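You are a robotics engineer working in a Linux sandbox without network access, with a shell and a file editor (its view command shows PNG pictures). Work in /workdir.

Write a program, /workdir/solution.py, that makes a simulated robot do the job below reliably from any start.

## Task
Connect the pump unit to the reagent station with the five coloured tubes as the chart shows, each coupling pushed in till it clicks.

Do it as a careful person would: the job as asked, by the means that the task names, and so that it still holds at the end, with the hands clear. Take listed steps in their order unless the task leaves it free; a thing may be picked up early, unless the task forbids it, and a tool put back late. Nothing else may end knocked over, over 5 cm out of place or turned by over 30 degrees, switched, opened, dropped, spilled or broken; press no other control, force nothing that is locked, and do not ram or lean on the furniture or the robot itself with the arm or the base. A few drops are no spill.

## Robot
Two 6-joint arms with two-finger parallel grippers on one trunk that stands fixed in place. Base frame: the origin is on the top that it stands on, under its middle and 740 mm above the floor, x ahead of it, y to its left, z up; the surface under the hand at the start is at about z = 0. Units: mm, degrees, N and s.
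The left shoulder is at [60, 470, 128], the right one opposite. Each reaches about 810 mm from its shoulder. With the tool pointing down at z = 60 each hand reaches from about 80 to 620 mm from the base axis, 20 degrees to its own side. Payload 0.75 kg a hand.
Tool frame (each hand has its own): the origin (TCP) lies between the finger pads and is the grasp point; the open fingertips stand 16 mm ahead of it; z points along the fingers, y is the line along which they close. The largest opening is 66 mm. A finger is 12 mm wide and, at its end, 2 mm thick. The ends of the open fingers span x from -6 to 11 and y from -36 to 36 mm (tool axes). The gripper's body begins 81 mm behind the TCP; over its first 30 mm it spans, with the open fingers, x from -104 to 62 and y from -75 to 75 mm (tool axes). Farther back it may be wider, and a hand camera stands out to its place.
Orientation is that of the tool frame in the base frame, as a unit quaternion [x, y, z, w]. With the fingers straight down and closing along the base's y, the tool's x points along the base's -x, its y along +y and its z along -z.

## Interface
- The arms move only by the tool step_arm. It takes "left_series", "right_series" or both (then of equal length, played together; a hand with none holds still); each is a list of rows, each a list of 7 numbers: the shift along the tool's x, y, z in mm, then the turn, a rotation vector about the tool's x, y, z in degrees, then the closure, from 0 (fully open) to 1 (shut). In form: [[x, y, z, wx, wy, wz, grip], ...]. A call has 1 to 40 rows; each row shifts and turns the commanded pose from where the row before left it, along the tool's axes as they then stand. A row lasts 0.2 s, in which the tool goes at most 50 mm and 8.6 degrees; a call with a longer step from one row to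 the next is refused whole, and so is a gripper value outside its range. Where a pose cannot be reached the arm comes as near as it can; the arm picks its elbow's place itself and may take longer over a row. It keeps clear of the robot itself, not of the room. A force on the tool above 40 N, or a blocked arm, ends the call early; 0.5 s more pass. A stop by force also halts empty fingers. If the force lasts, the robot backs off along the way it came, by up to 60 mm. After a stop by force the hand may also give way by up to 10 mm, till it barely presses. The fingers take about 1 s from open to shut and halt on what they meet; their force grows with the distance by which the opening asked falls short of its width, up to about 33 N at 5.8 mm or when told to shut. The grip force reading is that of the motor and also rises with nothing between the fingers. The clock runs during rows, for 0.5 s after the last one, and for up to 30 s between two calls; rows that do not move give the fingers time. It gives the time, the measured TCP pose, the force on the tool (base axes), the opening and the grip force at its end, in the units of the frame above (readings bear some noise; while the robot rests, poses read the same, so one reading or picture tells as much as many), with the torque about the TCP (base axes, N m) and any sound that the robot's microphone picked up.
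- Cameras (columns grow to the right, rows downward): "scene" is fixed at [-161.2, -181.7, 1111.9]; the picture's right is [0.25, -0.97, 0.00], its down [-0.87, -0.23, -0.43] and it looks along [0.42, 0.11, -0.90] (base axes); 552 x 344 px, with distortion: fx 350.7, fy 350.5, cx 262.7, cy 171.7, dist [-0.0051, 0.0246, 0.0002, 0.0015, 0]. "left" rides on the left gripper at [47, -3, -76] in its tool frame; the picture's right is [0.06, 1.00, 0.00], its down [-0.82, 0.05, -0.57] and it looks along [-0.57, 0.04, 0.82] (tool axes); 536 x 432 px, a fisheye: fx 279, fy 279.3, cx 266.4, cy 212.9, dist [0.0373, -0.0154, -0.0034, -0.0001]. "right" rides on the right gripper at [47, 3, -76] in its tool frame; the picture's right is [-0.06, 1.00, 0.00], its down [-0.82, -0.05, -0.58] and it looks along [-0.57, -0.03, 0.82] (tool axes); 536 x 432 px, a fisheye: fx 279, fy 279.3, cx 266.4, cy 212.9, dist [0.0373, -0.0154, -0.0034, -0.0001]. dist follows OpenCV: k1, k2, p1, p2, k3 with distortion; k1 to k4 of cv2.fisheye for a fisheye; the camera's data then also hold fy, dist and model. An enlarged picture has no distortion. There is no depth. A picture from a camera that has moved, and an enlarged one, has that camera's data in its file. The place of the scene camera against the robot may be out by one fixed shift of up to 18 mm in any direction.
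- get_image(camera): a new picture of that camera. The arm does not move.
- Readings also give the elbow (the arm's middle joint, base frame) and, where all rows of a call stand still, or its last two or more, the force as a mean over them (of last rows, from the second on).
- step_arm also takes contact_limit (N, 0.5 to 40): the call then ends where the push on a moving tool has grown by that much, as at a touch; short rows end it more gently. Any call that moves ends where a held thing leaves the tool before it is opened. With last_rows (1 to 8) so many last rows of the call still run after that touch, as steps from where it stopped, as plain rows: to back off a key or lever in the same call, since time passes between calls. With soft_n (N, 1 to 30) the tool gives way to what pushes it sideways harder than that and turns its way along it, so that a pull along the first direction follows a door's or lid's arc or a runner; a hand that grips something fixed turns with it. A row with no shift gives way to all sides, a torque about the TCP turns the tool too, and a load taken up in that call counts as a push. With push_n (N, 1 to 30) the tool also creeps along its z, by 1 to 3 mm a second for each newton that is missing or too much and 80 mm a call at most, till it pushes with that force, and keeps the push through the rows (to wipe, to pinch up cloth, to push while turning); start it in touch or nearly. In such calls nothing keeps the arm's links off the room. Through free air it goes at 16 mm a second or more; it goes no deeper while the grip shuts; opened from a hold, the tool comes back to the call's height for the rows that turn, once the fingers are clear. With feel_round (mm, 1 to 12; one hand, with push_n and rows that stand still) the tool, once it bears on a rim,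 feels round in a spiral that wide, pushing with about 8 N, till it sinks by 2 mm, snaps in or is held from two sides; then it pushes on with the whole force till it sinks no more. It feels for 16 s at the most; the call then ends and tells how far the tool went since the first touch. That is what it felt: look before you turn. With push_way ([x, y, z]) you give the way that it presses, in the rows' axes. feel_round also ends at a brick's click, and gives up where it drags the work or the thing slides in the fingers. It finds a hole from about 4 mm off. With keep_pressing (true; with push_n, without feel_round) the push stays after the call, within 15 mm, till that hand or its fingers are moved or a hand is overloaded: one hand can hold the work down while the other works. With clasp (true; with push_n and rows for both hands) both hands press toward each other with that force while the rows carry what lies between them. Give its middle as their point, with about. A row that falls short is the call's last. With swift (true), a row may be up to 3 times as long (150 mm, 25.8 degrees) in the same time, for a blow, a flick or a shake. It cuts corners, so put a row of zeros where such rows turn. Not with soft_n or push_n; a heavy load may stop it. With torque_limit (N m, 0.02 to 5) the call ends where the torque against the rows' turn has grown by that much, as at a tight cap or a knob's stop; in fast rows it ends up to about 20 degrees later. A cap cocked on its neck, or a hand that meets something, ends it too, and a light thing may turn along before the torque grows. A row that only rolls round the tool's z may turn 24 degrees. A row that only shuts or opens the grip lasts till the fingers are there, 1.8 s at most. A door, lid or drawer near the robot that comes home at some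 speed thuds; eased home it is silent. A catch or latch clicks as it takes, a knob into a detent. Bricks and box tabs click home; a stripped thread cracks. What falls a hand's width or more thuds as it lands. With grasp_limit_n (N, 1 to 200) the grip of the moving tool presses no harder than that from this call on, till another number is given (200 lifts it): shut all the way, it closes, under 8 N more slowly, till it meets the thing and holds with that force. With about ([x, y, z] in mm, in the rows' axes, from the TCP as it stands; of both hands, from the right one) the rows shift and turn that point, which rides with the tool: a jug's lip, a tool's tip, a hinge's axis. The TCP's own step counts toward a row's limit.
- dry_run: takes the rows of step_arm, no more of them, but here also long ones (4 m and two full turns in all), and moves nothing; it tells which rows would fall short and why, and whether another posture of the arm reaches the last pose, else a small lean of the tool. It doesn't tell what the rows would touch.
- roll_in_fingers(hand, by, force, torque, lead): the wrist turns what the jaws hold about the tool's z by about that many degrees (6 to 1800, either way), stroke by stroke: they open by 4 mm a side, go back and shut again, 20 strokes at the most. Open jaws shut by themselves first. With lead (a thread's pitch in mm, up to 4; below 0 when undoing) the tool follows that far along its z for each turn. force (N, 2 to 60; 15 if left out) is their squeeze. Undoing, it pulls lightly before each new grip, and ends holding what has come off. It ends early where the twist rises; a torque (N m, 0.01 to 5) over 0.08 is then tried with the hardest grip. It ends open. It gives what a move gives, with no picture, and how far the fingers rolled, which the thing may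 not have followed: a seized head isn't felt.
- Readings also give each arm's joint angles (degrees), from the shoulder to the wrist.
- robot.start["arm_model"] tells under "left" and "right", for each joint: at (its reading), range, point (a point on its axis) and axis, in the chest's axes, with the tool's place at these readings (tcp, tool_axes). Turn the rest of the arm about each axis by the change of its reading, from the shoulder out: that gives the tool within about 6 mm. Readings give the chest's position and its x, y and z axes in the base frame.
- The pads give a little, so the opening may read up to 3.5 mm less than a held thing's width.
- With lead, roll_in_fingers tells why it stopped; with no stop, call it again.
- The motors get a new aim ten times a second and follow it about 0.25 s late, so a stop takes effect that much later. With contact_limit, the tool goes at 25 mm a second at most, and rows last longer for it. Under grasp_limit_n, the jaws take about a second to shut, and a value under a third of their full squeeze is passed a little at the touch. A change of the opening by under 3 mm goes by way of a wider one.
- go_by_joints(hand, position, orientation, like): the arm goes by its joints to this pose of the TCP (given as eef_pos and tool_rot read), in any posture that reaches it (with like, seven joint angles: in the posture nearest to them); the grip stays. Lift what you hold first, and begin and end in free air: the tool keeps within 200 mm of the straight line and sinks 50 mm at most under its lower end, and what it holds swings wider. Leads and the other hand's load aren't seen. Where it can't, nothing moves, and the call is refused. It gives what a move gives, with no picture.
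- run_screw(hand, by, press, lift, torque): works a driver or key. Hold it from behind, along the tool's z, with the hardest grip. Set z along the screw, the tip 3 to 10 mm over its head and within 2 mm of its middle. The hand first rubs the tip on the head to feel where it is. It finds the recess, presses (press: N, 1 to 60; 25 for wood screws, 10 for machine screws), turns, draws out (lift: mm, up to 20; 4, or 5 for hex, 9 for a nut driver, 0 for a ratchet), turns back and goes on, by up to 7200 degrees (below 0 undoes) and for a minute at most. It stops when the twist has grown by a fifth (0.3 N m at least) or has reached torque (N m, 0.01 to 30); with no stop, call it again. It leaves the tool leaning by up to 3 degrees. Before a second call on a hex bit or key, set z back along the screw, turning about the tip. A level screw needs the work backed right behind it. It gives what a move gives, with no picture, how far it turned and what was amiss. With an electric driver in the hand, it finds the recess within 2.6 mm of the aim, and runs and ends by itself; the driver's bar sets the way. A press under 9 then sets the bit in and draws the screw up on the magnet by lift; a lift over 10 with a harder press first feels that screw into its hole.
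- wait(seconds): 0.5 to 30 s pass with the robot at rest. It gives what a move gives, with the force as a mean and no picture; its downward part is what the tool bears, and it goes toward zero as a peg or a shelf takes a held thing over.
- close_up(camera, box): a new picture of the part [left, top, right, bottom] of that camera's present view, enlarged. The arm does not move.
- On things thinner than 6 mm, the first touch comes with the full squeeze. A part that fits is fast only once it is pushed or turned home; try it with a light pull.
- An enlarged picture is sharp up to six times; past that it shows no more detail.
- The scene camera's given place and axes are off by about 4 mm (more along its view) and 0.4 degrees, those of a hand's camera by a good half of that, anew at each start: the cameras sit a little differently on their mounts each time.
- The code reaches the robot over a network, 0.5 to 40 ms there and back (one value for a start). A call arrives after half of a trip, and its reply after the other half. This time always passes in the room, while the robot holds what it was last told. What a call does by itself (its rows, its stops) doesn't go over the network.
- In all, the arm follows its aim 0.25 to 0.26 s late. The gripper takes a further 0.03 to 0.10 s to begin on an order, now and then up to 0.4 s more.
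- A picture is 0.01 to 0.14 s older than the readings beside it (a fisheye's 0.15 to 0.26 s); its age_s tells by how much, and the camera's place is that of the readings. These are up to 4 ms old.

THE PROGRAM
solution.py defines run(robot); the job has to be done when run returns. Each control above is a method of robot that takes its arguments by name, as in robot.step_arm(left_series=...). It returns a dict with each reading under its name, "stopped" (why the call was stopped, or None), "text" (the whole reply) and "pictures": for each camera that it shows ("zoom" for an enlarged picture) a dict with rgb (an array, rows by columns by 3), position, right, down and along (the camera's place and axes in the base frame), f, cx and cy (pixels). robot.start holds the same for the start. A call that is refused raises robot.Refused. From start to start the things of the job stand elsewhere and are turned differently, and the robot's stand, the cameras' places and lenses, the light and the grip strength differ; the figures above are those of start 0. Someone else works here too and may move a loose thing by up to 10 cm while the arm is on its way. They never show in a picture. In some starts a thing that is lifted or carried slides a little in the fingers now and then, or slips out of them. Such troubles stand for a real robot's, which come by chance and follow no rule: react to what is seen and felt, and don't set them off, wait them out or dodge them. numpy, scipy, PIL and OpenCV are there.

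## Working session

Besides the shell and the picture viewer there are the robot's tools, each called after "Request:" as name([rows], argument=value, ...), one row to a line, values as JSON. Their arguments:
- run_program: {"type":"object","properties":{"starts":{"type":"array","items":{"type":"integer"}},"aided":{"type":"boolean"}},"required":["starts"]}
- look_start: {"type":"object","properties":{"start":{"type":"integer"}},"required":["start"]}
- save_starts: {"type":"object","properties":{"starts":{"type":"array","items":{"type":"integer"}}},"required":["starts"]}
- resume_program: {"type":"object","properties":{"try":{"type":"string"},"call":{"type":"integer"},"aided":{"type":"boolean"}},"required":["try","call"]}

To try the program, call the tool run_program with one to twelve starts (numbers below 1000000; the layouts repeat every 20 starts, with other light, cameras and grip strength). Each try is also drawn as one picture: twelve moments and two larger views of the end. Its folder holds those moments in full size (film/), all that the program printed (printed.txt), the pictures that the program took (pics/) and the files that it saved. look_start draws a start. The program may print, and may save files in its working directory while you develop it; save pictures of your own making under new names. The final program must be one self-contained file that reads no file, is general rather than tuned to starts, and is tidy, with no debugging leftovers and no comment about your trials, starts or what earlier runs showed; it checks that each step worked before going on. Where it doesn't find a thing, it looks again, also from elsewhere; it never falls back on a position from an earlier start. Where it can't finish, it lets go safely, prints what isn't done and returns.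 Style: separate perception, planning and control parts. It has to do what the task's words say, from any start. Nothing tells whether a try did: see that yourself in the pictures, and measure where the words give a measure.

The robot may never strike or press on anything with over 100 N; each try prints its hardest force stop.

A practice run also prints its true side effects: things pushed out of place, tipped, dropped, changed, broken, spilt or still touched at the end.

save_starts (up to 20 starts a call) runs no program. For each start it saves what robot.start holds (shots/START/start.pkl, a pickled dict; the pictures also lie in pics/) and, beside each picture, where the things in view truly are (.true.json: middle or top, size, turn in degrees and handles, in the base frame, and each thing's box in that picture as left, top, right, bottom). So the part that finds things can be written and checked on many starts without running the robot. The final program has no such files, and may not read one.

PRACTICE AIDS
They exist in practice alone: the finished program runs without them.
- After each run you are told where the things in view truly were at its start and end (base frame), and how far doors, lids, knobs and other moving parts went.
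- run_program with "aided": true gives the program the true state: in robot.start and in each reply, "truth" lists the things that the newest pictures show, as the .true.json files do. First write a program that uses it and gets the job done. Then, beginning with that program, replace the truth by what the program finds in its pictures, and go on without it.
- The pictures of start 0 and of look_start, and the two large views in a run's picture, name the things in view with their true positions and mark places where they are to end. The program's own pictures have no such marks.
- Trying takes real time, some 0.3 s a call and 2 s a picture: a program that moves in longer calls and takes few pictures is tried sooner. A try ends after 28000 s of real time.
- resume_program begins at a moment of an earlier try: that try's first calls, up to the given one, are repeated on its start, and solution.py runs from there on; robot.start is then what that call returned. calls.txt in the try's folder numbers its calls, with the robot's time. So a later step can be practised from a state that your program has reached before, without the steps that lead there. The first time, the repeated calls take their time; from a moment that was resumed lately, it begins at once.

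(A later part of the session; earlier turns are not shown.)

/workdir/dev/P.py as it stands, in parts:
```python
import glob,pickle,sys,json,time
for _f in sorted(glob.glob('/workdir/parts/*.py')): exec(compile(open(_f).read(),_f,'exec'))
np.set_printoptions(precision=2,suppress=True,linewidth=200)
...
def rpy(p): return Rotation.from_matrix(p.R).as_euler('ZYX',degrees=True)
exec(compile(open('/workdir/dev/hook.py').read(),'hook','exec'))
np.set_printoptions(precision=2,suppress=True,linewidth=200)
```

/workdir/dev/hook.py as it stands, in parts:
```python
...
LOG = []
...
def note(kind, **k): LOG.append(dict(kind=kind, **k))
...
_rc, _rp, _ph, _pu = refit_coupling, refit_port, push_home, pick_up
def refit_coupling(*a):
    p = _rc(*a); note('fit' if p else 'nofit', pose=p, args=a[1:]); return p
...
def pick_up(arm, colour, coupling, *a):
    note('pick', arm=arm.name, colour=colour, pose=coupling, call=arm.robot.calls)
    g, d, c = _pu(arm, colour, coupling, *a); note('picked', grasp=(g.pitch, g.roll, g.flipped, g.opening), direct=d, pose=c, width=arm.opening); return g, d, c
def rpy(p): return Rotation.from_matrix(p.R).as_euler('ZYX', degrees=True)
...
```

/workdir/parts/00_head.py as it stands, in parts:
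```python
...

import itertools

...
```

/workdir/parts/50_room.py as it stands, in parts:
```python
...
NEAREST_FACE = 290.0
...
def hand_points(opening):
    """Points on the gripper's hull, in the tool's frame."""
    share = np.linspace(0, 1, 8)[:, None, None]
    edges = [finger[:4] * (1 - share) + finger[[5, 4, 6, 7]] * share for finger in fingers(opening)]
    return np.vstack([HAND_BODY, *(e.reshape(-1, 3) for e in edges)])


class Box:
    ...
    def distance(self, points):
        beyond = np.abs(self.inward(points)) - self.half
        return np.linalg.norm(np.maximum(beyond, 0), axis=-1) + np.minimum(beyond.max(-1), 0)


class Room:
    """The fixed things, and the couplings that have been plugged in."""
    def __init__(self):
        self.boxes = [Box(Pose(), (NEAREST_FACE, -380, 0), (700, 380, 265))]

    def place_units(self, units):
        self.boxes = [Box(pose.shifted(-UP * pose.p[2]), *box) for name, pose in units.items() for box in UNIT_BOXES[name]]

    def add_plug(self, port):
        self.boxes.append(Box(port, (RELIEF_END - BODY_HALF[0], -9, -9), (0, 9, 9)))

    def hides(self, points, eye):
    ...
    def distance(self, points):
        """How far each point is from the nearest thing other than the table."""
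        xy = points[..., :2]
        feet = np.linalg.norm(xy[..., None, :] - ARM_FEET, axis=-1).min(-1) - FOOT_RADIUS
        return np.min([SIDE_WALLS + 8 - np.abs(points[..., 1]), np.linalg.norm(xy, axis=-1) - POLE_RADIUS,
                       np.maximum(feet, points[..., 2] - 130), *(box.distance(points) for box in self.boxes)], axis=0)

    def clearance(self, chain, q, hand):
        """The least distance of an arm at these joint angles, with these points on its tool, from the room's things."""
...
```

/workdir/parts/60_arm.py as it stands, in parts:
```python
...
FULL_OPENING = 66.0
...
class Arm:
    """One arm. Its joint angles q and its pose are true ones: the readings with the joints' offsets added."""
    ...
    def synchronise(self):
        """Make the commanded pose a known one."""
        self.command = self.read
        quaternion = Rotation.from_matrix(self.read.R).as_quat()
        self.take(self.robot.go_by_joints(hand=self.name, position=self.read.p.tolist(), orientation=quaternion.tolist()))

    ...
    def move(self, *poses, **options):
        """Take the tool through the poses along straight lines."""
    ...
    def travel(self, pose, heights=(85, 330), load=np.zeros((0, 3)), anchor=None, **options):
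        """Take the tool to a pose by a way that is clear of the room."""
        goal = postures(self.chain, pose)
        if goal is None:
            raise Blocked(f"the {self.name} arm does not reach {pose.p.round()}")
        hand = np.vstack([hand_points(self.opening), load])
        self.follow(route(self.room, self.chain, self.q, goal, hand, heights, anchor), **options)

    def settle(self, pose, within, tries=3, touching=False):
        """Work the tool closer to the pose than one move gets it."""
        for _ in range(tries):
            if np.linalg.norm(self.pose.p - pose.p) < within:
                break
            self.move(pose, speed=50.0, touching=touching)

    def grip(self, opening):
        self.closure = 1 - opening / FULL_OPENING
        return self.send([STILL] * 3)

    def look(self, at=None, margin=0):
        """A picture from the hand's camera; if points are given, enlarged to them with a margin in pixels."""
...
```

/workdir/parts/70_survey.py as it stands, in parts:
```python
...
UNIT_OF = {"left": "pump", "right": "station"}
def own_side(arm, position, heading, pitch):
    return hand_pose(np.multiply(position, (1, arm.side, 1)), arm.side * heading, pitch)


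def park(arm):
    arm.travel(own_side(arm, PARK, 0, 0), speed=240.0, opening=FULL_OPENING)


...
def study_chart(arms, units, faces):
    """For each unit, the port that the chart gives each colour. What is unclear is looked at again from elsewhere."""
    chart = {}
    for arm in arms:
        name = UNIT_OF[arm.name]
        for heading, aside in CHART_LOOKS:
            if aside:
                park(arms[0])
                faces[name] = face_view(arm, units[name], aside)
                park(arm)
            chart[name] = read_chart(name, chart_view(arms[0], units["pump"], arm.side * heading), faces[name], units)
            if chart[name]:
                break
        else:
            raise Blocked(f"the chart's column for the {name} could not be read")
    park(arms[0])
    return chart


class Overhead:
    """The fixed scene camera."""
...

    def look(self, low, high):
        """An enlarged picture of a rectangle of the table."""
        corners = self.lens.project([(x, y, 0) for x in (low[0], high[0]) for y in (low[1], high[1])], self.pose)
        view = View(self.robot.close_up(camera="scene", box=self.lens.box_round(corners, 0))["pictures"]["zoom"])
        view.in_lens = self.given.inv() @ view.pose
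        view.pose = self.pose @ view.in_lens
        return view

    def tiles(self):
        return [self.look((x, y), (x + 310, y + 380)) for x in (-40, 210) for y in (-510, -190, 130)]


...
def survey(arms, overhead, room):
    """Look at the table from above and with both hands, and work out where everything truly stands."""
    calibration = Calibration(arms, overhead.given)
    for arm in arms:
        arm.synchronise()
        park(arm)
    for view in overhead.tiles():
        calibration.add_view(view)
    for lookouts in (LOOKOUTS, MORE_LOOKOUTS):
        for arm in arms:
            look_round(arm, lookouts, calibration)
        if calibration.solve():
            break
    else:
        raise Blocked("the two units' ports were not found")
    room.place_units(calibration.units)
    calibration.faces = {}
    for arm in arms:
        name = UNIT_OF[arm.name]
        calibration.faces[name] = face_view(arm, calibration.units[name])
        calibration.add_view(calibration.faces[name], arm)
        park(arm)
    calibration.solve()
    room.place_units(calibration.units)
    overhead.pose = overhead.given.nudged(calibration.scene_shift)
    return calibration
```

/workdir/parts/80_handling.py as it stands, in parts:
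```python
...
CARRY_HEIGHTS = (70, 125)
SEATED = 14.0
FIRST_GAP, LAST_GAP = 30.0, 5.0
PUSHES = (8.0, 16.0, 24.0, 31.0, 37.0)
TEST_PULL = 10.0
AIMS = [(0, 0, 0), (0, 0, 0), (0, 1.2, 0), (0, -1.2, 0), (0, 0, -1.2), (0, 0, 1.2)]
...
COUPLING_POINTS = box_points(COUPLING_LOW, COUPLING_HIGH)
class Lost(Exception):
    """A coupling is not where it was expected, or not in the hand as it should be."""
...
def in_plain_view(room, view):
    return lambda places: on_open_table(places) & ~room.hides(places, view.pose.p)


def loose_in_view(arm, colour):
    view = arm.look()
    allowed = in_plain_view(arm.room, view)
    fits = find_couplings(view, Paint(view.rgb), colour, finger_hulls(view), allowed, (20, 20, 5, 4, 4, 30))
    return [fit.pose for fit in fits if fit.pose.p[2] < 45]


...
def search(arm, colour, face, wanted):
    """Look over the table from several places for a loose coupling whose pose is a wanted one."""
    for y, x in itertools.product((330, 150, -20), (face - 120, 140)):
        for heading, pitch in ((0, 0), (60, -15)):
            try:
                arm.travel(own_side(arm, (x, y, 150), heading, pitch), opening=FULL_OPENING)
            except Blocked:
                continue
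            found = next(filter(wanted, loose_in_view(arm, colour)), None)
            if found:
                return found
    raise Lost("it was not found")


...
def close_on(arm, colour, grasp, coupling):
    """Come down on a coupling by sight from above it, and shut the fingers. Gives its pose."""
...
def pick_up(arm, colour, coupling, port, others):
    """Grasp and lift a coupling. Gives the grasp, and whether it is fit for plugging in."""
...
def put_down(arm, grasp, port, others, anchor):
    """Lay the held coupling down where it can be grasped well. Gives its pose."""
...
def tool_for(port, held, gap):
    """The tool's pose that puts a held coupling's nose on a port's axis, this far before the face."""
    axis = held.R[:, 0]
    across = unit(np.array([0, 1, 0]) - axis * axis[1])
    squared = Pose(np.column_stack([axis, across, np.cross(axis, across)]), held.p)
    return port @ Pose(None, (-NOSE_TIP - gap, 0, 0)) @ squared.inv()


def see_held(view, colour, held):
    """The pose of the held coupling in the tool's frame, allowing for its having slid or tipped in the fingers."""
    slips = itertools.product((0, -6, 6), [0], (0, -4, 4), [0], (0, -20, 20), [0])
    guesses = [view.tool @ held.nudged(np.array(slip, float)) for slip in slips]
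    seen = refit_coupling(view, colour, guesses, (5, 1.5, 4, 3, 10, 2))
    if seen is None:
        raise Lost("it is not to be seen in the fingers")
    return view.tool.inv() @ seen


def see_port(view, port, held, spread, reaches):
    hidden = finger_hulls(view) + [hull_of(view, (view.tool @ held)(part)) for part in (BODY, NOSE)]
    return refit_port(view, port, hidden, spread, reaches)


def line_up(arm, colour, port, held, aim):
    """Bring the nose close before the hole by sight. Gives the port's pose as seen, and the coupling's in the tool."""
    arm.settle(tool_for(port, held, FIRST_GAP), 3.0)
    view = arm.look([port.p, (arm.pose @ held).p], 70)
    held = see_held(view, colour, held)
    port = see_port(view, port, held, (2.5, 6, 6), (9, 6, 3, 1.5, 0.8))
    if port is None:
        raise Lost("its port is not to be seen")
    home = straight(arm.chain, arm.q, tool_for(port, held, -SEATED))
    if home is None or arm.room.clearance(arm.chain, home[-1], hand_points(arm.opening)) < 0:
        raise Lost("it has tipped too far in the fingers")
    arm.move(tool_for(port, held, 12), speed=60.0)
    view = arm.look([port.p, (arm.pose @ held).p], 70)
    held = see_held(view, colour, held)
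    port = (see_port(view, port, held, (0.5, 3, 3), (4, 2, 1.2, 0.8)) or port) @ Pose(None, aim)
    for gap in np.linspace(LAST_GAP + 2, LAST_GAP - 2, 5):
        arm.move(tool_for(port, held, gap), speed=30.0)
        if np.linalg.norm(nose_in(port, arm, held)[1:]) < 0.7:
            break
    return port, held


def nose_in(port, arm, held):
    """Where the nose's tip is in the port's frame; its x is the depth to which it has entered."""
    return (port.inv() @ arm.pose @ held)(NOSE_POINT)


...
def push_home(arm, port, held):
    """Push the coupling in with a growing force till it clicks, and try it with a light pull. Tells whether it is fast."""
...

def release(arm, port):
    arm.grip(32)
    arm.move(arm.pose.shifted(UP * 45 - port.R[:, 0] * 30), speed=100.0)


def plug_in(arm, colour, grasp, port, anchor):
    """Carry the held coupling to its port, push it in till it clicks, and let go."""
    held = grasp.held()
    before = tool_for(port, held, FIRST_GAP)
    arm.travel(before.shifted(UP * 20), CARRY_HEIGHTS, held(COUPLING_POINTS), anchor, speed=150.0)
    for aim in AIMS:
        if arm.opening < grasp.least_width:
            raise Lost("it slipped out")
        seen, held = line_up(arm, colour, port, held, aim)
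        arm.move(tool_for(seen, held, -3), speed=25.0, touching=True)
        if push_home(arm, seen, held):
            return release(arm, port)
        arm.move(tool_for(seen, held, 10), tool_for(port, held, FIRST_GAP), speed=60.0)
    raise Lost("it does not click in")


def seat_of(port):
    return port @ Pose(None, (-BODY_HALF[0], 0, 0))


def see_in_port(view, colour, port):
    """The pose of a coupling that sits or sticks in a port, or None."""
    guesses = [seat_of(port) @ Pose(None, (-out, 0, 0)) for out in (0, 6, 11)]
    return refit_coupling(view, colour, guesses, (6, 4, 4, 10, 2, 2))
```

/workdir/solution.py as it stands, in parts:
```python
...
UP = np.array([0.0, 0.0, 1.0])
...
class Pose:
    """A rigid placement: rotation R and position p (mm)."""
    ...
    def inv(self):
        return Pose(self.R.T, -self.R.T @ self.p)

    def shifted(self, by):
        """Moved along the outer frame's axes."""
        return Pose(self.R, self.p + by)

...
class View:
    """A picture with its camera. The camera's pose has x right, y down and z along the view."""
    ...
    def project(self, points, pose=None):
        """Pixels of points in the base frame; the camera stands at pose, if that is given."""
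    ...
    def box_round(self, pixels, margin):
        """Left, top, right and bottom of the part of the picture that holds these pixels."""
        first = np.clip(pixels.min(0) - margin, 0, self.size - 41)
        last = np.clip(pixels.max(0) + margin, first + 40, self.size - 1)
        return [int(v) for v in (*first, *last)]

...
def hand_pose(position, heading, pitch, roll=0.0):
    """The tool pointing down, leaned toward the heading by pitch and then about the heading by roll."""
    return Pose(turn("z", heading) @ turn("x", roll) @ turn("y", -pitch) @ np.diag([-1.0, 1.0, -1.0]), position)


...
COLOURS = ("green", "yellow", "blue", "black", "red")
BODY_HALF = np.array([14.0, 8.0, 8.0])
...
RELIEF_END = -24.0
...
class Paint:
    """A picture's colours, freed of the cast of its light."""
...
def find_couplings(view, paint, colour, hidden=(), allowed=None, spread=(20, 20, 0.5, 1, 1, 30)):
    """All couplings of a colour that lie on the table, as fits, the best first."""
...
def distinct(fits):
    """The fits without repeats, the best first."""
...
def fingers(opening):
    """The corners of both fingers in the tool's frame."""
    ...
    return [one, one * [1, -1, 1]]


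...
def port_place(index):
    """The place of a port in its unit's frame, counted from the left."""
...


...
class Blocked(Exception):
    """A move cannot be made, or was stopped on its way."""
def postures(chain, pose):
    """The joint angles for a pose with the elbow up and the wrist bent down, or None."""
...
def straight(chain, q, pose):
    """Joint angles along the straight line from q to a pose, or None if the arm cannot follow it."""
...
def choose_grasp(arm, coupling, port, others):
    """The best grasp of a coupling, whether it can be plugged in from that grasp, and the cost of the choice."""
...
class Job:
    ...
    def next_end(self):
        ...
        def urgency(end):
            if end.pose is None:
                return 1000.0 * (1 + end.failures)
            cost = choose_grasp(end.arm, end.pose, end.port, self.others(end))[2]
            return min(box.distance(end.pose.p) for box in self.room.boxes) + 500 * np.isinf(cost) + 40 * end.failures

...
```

View /workdir/v/a.png

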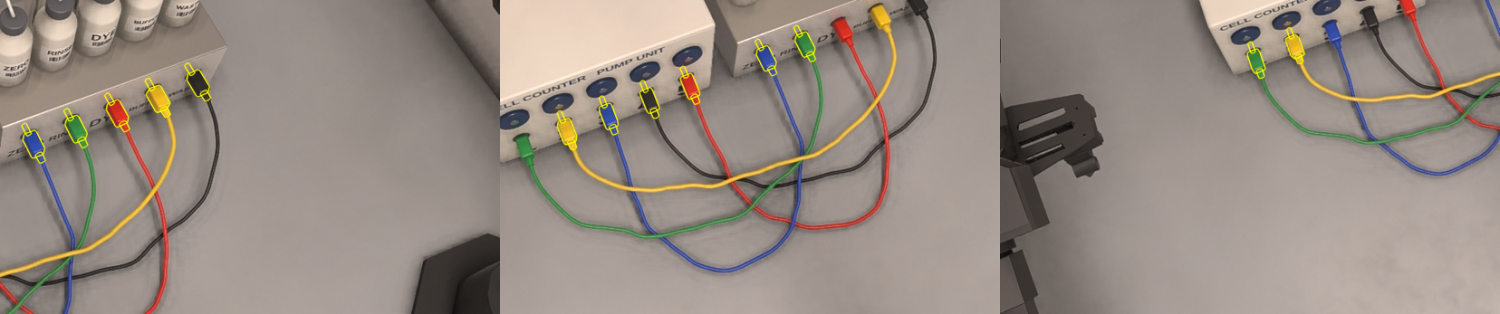

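```bash
cd /workdir; cat > parts/90_job.py <<'E'
# ---------------------------------------------------------------- the job

ATTEMPTS = 6


class End:
    """One end of a tube: its port, the arm that works it, and where its coupling was last seen."""

    def __init__(self, colour, arm, port, pose):
        self.colour, self.arm, self.port, self.pose = colour, arm, port, pose
        self.other = None
        self.plugged = False
        self.failures = 0

    def __str__(self):
        return f"the {self.colour} coupling for the {UNIT_OF[self.arm.name]}"

    @property
    def anchor(self):
        return self.other.port.p if self.other.plugged else None

    def may_lie_at(self, pose):
        """Whether a coupling of this colour at the pose is another one than that of the tube's other end."""
        return self.other.plugged or self.other.pose is None or np.linalg.norm(pose.p - self.other.pose.p) > 40


def assign(ends, poses):
    """Give the open ends of one tube, left before right, the poses found for its couplings, the surest of which come first."""
    if len(ends) == 1 or len(poses) > 1:
        for end, pose in zip(ends, sorted(poses[:len(ends)], key=lambda pose: -pose.p[1])):
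            end.pose = pose
    elif poses:
        ends[int(poses[0].p[1] < 0)].pose = poses[0]


class Job:
    def __init__(self, robot):
        self.room = Room()
        self.arms = [Arm(robot, name, self.room) for name in UNIT_OF]
        self.overhead = Overhead(robot)
        self.units = {}
        self.ends = []

    def prepare(self):
        calibration, faces = survey(self.arms, self.overhead, self.room)
        self.units = calibration.units
        chart = study_chart(self.arms, self.units, faces)
        for colour in COLOURS:
            pair = [End(colour, arm, self.units[name] @ Pose(None, port_place(chart[name][colour])),
                        calibration.couplings.get((colour, arm.side > 0))) for arm, name in zip(self.arms, UNIT_OF.values())]
            pair[0].other, pair[1].other = pair[1], pair[0]
            self.ends += pair

    def open_ends(self):
        return [end for end in self.ends if not end.plugged]

    def others(self, end):
        return [other.pose for other in self.open_ends() if other is not end and other.pose is not None]

    def look_from_above(self):
        """Find the loose couplings anew with the scene camera; both arms are parked."""
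        views = [(view, Paint(view.rgb)) for view in self.overhead.tiles()]
        for colour in {end.colour for end in self.open_ends()}:
            fits = [fit for view, paint in views for fit in find_couplings(view, paint, colour, (), in_plain_view(self.room, view))]
            assign([end for end in self.open_ends() if end.colour == colour], [fit.pose for fit in distinct(fits)])

    def next_end(self):
        """Couplings close to the units go first, since plugged-in tubes would be in the way of grasping them."""
        def urgency(end):
            if end.pose is None:
                return 300.0 + 40 * end.failures
            cost = choose_grasp(end.arm, end.pose, end.port, self.others(end))[2]
            return min(box.distance(end.pose.p) for box in self.room.boxes) + 500 * np.isinf(cost) + 40 * end.failures

        return min((end for end in self.open_ends() if end.failures < ATTEMPTS), key=urgency, default=None)

    def connect(self, end):
        """Plug one end in; if it cannot be held well for that where it lies, first move it to a better place."""
        arm, others = end.arm, self.others(end)
        if end.pose is None:
            end.pose = search(arm, end.colour, end.port.p[0], end.may_lie_at)
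        for _ in range(3):
            grasp, direct = pick_up(arm, end.colour, end.pose, end.port, others)
            if direct and plug_in(arm, end.colour, grasp, end.port, end.anchor):
                end.plugged = True
                self.room.add_plug(end.port)
                release(arm, end.port)
                return
            end.pose = put_down(arm, grasp, end.port, others, end.anchor)
        raise Lost("it did not click in")

    def work_on(self, end):
        try:
            self.connect(end)
        except (Lost, Blocked) as trouble:
            print(f"Trouble with {end}: {trouble}")
            end.failures += 1
            if isinstance(trouble, Unseen):
                end.pose = None
            let_go(end.arm)
        park(end.arm)

    def sits_in_port(self, end, view):
        """Whether the scene camera's view shows the coupling home in its port, or else a closer look from the hand."""
        if is_seated(view, end.colour, end.port):
            return True
        for aside in (0, 35):
            end.arm.travel(end.port @ hand_pose((-70, aside * end.arm.side, 70), 0, 25), opening=FULL_OPENING)
            seated = is_seated(end.arm.look(seat_of(end.port).p, 70), end.colour, end.port)
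            if seated:
                break
        park(end.arm)
        return seated

    def inspect(self):
        """Look at all plugged-in ends; those that have come out are open again. Tells whether all were in place."""
        out = []
        for arm in self.arms:
            view = self.overhead.look(self.units[UNIT_OF[arm.name]]([(x, y, 0) for x in (-70, 30) for y in (-150, 150)]))
            out += [end for end in self.ends if end.arm is arm and end.plugged and not self.sits_in_port(end, view)]
        for end in out:
            print(f"Trouble with {end}: it is no longer in its port")
            end.plugged, end.pose = False, None
            end.failures += 1
            self.room.remove_plug(end.port)
        return not out

    def step(self):
        """Do the next piece of work. Tells whether there was any."""
        end = self.next_end()
        if end:
            self.work_on(end)
        elif self.inspect():
            return False
        if self.open_ends():
            self.look_from_above()
        return True
E
cat > dev/run.py <<'E'
def run(robot):
    job = Job(robot)
    try:
        job.prepare()
        while job.step():
            pass
    except (Blocked, robot.Refused) as trouble:
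        print(f"The work cannot go on: {trouble}")
        for arm in job.arms:
            with contextlib.suppress(Blocked, robot.Refused):
                let_go(arm)
                park(arm)
    undone = [str(end) for end in job.open_ends()] if job.ends else ["all five tubes"]
    print("Not connected: " + ", ".join(undone) if undone else "All five tubes are connected.")
E
python3 - <<'E'
def sub(p,a,b,c=1):
    p='/workdir/parts/'+p; s=open(p).read(); assert a in s,(p,a); open(p,'w').write(s.replace(a,b))
sub('00_head.py','import itertools','import contextlib\nimport itertools')
p='80_handling.py'
sub(p,'''    for y, x in itertools.product((330, 150, -20), (face - 120, 140)):
        for heading, pitch in ((0, 0), (60, -15)):
            try:
                arm.travel(own_side(arm, (x, y, 150), heading, pitch), opening=FULL_OPENING)
            except Blocked:
                continue
            found = next(filter(wanted, loose_in_view(arm, colour)), None)
            if found:
                return found
''','''    for x, y, heading, pitch in ((face - 120, 150, 0, 0), (face - 120, 250, 60, -15), (260, 400, 0, -20), (170, 200, 90, 0),
                                 (200, 150, 0, -45), (face - 120, 0, 0, 0), (200, 0, 0, -45)):
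        with contextlib.suppress(Blocked):
            arm.travel(own_side(arm, (x, y, 150), heading, pitch), opening=FULL_OPENING)
            for pose in filter(wanted, loose_in_view(arm, colour)):
                return pose
''')
sub(p,'''    seen = refit_coupling(view, colour, guesses, (5, 1.5, 4, 3, 10, 2))
    if seen is None:
        raise Lost("it is not to be seen in the fingers")
    return view.tool.inv() @ seen
''','''    seen = refit_coupling(view, colour, guesses, (5, 1.5, 4, 3, 10, 2))
    return seen and view.tool.inv() @ seen
''')
sub(p,'''allowing for its having slid or tipped in the fingers."""''','''allowing for its having slid or tipped in the fingers; or None."""''')
s=open('/workdir/parts/'+p).read()
a=s.index('def line_up'); b=s.index('def nose_in')
s=s[:a]+'''def fits_before(arm, port, held):
    """Whether the hand has room to push the coupling home as it holds it."""
    way = straight(arm.chain, arm.q, tool_for(port, held, -SEATED))
    return way is not None and arm.room.clearance(arm.chain, way[-1], hand_points(arm.opening)) > 0


def line_up(arm, colour, port, held, aim):
    """Bring the nose close before the hole by sight.

    Gives the port's pose as seen and the coupling's in the tool, or None if either does not show or the hold is bad."""
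    for gap, spread, reaches in PORT_LOOKS:
        arm.settle(tool_for(port, held, gap), 3.0)
        view = arm.look([port.p, (arm.pose @ held).p], 70)
        held = see_held(view, colour, held)
        seen = held and see_port(view, port, held, spread, reaches)
        if held is None or (seen is None and gap == FIRST_GAP) or not fits_before(arm, seen or port, held):
            return None
        port = seen or port
    port = port @ Pose(None, aim)
    for gap in np.linspace(LAST_GAP + 2, LAST_GAP - 2, 5):
        arm.move(tool_for(port, held, gap), speed=30.0)
        if np.linalg.norm(nose_in(port, arm, held)[1:]) < 0.7:
            break
    return port, held


'''+s[b:]
a=s.index('def plug_in'); 
s=s[:a]+'''def plug_in(arm, colour, grasp, port, anchor):
    """Carry the held coupling to its port and push it in till it clicks. Tells whether it did; the hand keeps hold."""
    held = grasp.held()
    arm.travel(tool_for(port, held, FIRST_GAP).shifted(UP * 20), CARRY_HEIGHTS, held(COUPLING_POINTS), anchor, speed=150.0)
    for aim in AIMS:
        lined_up = line_up(arm, colour, port, held, aim)
        if arm.opening < grasp.least_width:
            raise Lost("it slipped out")
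        if lined_up is None:
            break
        seen, held = lined_up
        arm.move(tool_for(seen, held, -3), speed=25.0, touching=True)
        if push_home(arm, seen, held):
            return True
        arm.move(tool_for(seen, held, 10), speed=60.0)
    arm.move(arm.pose.shifted(UP * 20 - port.R[:, 0] * 20), speed=60.0)
    return False


def release(arm, port):
    arm.grip(32)
    arm.move(arm.pose.shifted(UP * 45 - port.R[:, 0] * 30), speed=100.0)


def let_go(arm):
    """Open the fingers, and draw the hand back and up from wherever it was stopped."""
    arm.synchronise()
    arm.grip(max(32, arm.opening))
    for back, up in ((30, 25), (0, 40), (20, 0)):
        with contextlib.suppress(Blocked):
            return arm.move(arm.pose.shifted(UP * up - arm.pose.R[:, 2] * back), speed=100.0)


def seat_of(port):
    return port @ Pose(None, (-BODY_HALF[0], 0, 0))


def is_seated(view, colour, port):
    seen = refit_coupling(view, colour, [seat_of(port)], (6, 4, 4, 10, 2, 2))
    return seen is not None and seat_of(port).inv()(seen.p)[0] > -5
'''
a=s.index('def release'); b=s.index('def plug_in'); s=s[:a]+s[b:]
s=s.replace('PUSHES =','PORT_LOOKS = [(FIRST_GAP, (2.5, 6, 6), (9, 6, 3, 1.5, 0.8)), (12.0, (0.5, 3, 3), (4, 2, 1.2, 0.8))]\nPUSHES =')
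open('/workdir/parts/'+p,'w').write(s)

sub('50_room.py','''        self.boxes = [Box(Pose(), (NEAREST_FACE, -380, 0), (700, 380, 265))]
''','''        self.units = [Box(Pose(), (NEAREST_FACE, -380, 0), (700, 380, 265))]
        self.plugs = {}

    @property
    def boxes(self):
        return [*self.units, *self.plugs.values()]
''')
sub('50_room.py','        self.boxes = [Box(pose.shifted','        self.units = [Box(pose.shifted')
sub('50_room.py','''        self.boxes.append(Box(port, (RELIEF_END - BODY_HALF[0], -9, -9), (0, 9, 9)))
''','''        self.plugs[port] = Box(port, (RELIEF_END - BODY_HALF[0], -9, -9), (0, 9, 9))

    def remove_plug(self, port):
        del self.plugs[port]
''')
sub('90_job.py','for box in self.room.boxes)','for box in self.room.units)')
sub('60_arm.py','''        goal = postures(self.chain, pose)
        if goal is None:
            raise Blocked(f"the {self.name} arm does not reach {pose.p.round()}")
        hand = np.vstack([hand_points(self.opening), load])
''','''        goal = postures(self.chain, pose)
        hand = np.vstack([hand_points(self.opening), load])
        if goal is None or self.room.clearance(self.chain, goal, hand_points(min(self.opening, options.get("opening", FULL_OPENING)))) < -3:
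            raise Blocked(f"the {self.name} arm does not reach {pose.p.round()}")
''')
p='70_survey.py'
sub(p,'''    def look(self, low, high):
        """An enlarged picture of a rectangle of the table."""
        corners = self.lens.project([(x, y, 0) for x in (low[0], high[0]) for y in (low[1], high[1])], self.pose)
        view = View(self.robot.close_up(camera="scene", box=self.lens.box_round(corners, 0))["pictures"]["zoom"])
''','''    def look(self, at):
        """A picture enlarged to these points."""
        box = self.lens.box_round(self.lens.project(at, self.pose), 0)
        view = View(self.robot.close_up(camera="scene", box=box)["pictures"]["zoom"])
''')
sub(p,'''        return [self.look((x, y), (x + 310, y + 380)) for x in (-40, 210) for y in (-510, -190, 130)]''',
'''        tile = np.array([(0, 0, 0), (310, 0, 0), (0, 380, 0), (310, 380, 0)])
        return [self.look(tile + (x, y, 0)) for x in (-40, 210) for y in (-510, -190, 130)]''')
sub(p,'''    calibration.faces = {}
''','''    faces = {}
''')
sub(p,'calibration.faces[name]','faces[name]')
sub(p,'    return calibration','    return calibration, faces')
sub(p,'''and work out where everything truly stands."""''','''and work out where everything truly stands.

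    Gives the calibration, and a picture of each unit's face."""''')
s=open('/workdir/dev/hook.py').read()
s=s.replace("g, d, c = _pu(arm, colour, coupling, *a); note('picked', grasp=(g.pitch, g.roll, g.flipped, g.opening), direct=d, pose=c, width=arm.opening); return g, d, c","g, d = _pu(arm, colour, coupling, *a); note('picked', grasp=(g.pitch, g.roll, int(g.flipped), g.opening), direct=d, pose=[e for e in LOG if e['kind']=='closed'][-1]['pose'], width=arm.opening); return g, d\n_co = close_on\ndef close_on(arm, *a):\n    c = _co(arm, *a); note('closed', pose=c); return c")
open('/workdir/dev/hook.py','w').write(s)
E
cat dev/main.py; dev/build.sh dev/hook.py dev/main.py; python3 -m pyflakes solution.py 2>&1 | head
```

```text
def run(robot):
    robot = Counted(robot)
    try:
        if 'STATE' in globals(): job = restore(robot)
        else:
            job = Job(robot); job.prepare(); note('job', units=job.units, offsets=[a.offsets for a in job.arms], camera=[a.camera for a in job.arms], ends=[(e.colour, e.arm.name, e.port, e.pose) for e in job.ends])
        for k in range(globals().get('STEPS', 99)):
            checkpoint(robot, job, quiet=True)
            if not job.step(): break
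        print('open:', [str(e) for e in job.open_ends()])
    finally:
        dump()
python3.13: No module named pyflakes
```

```bash
cd /workdir; df -h . | tail -1; du -sh runs/015_start1 runs/015_start1/*.pkl runs/015_start1/pics | sort -h | tail -3; ls runs/015_start1/pics | sed -n 1,12p; ls runs/015_start1/pics | tail -4; ls runs/014_start8/pics
```

```text
/dev/vda        252G  2.2G   79G   3% /
132M	runs/015_start1
000_left.json
000_left.png
000_right.json
000_right.png
000_scene.json
000_scene.png
006_zoom.json
006_zoom.png
007_zoom.json
007_zoom.png
008_zoom.json
008_zoom.png
464_zoom.json
464_zoom.png
465_zoom.json
465_zoom.pngls: cannot access 'runs/014_start8/pics': No such file or directory
```

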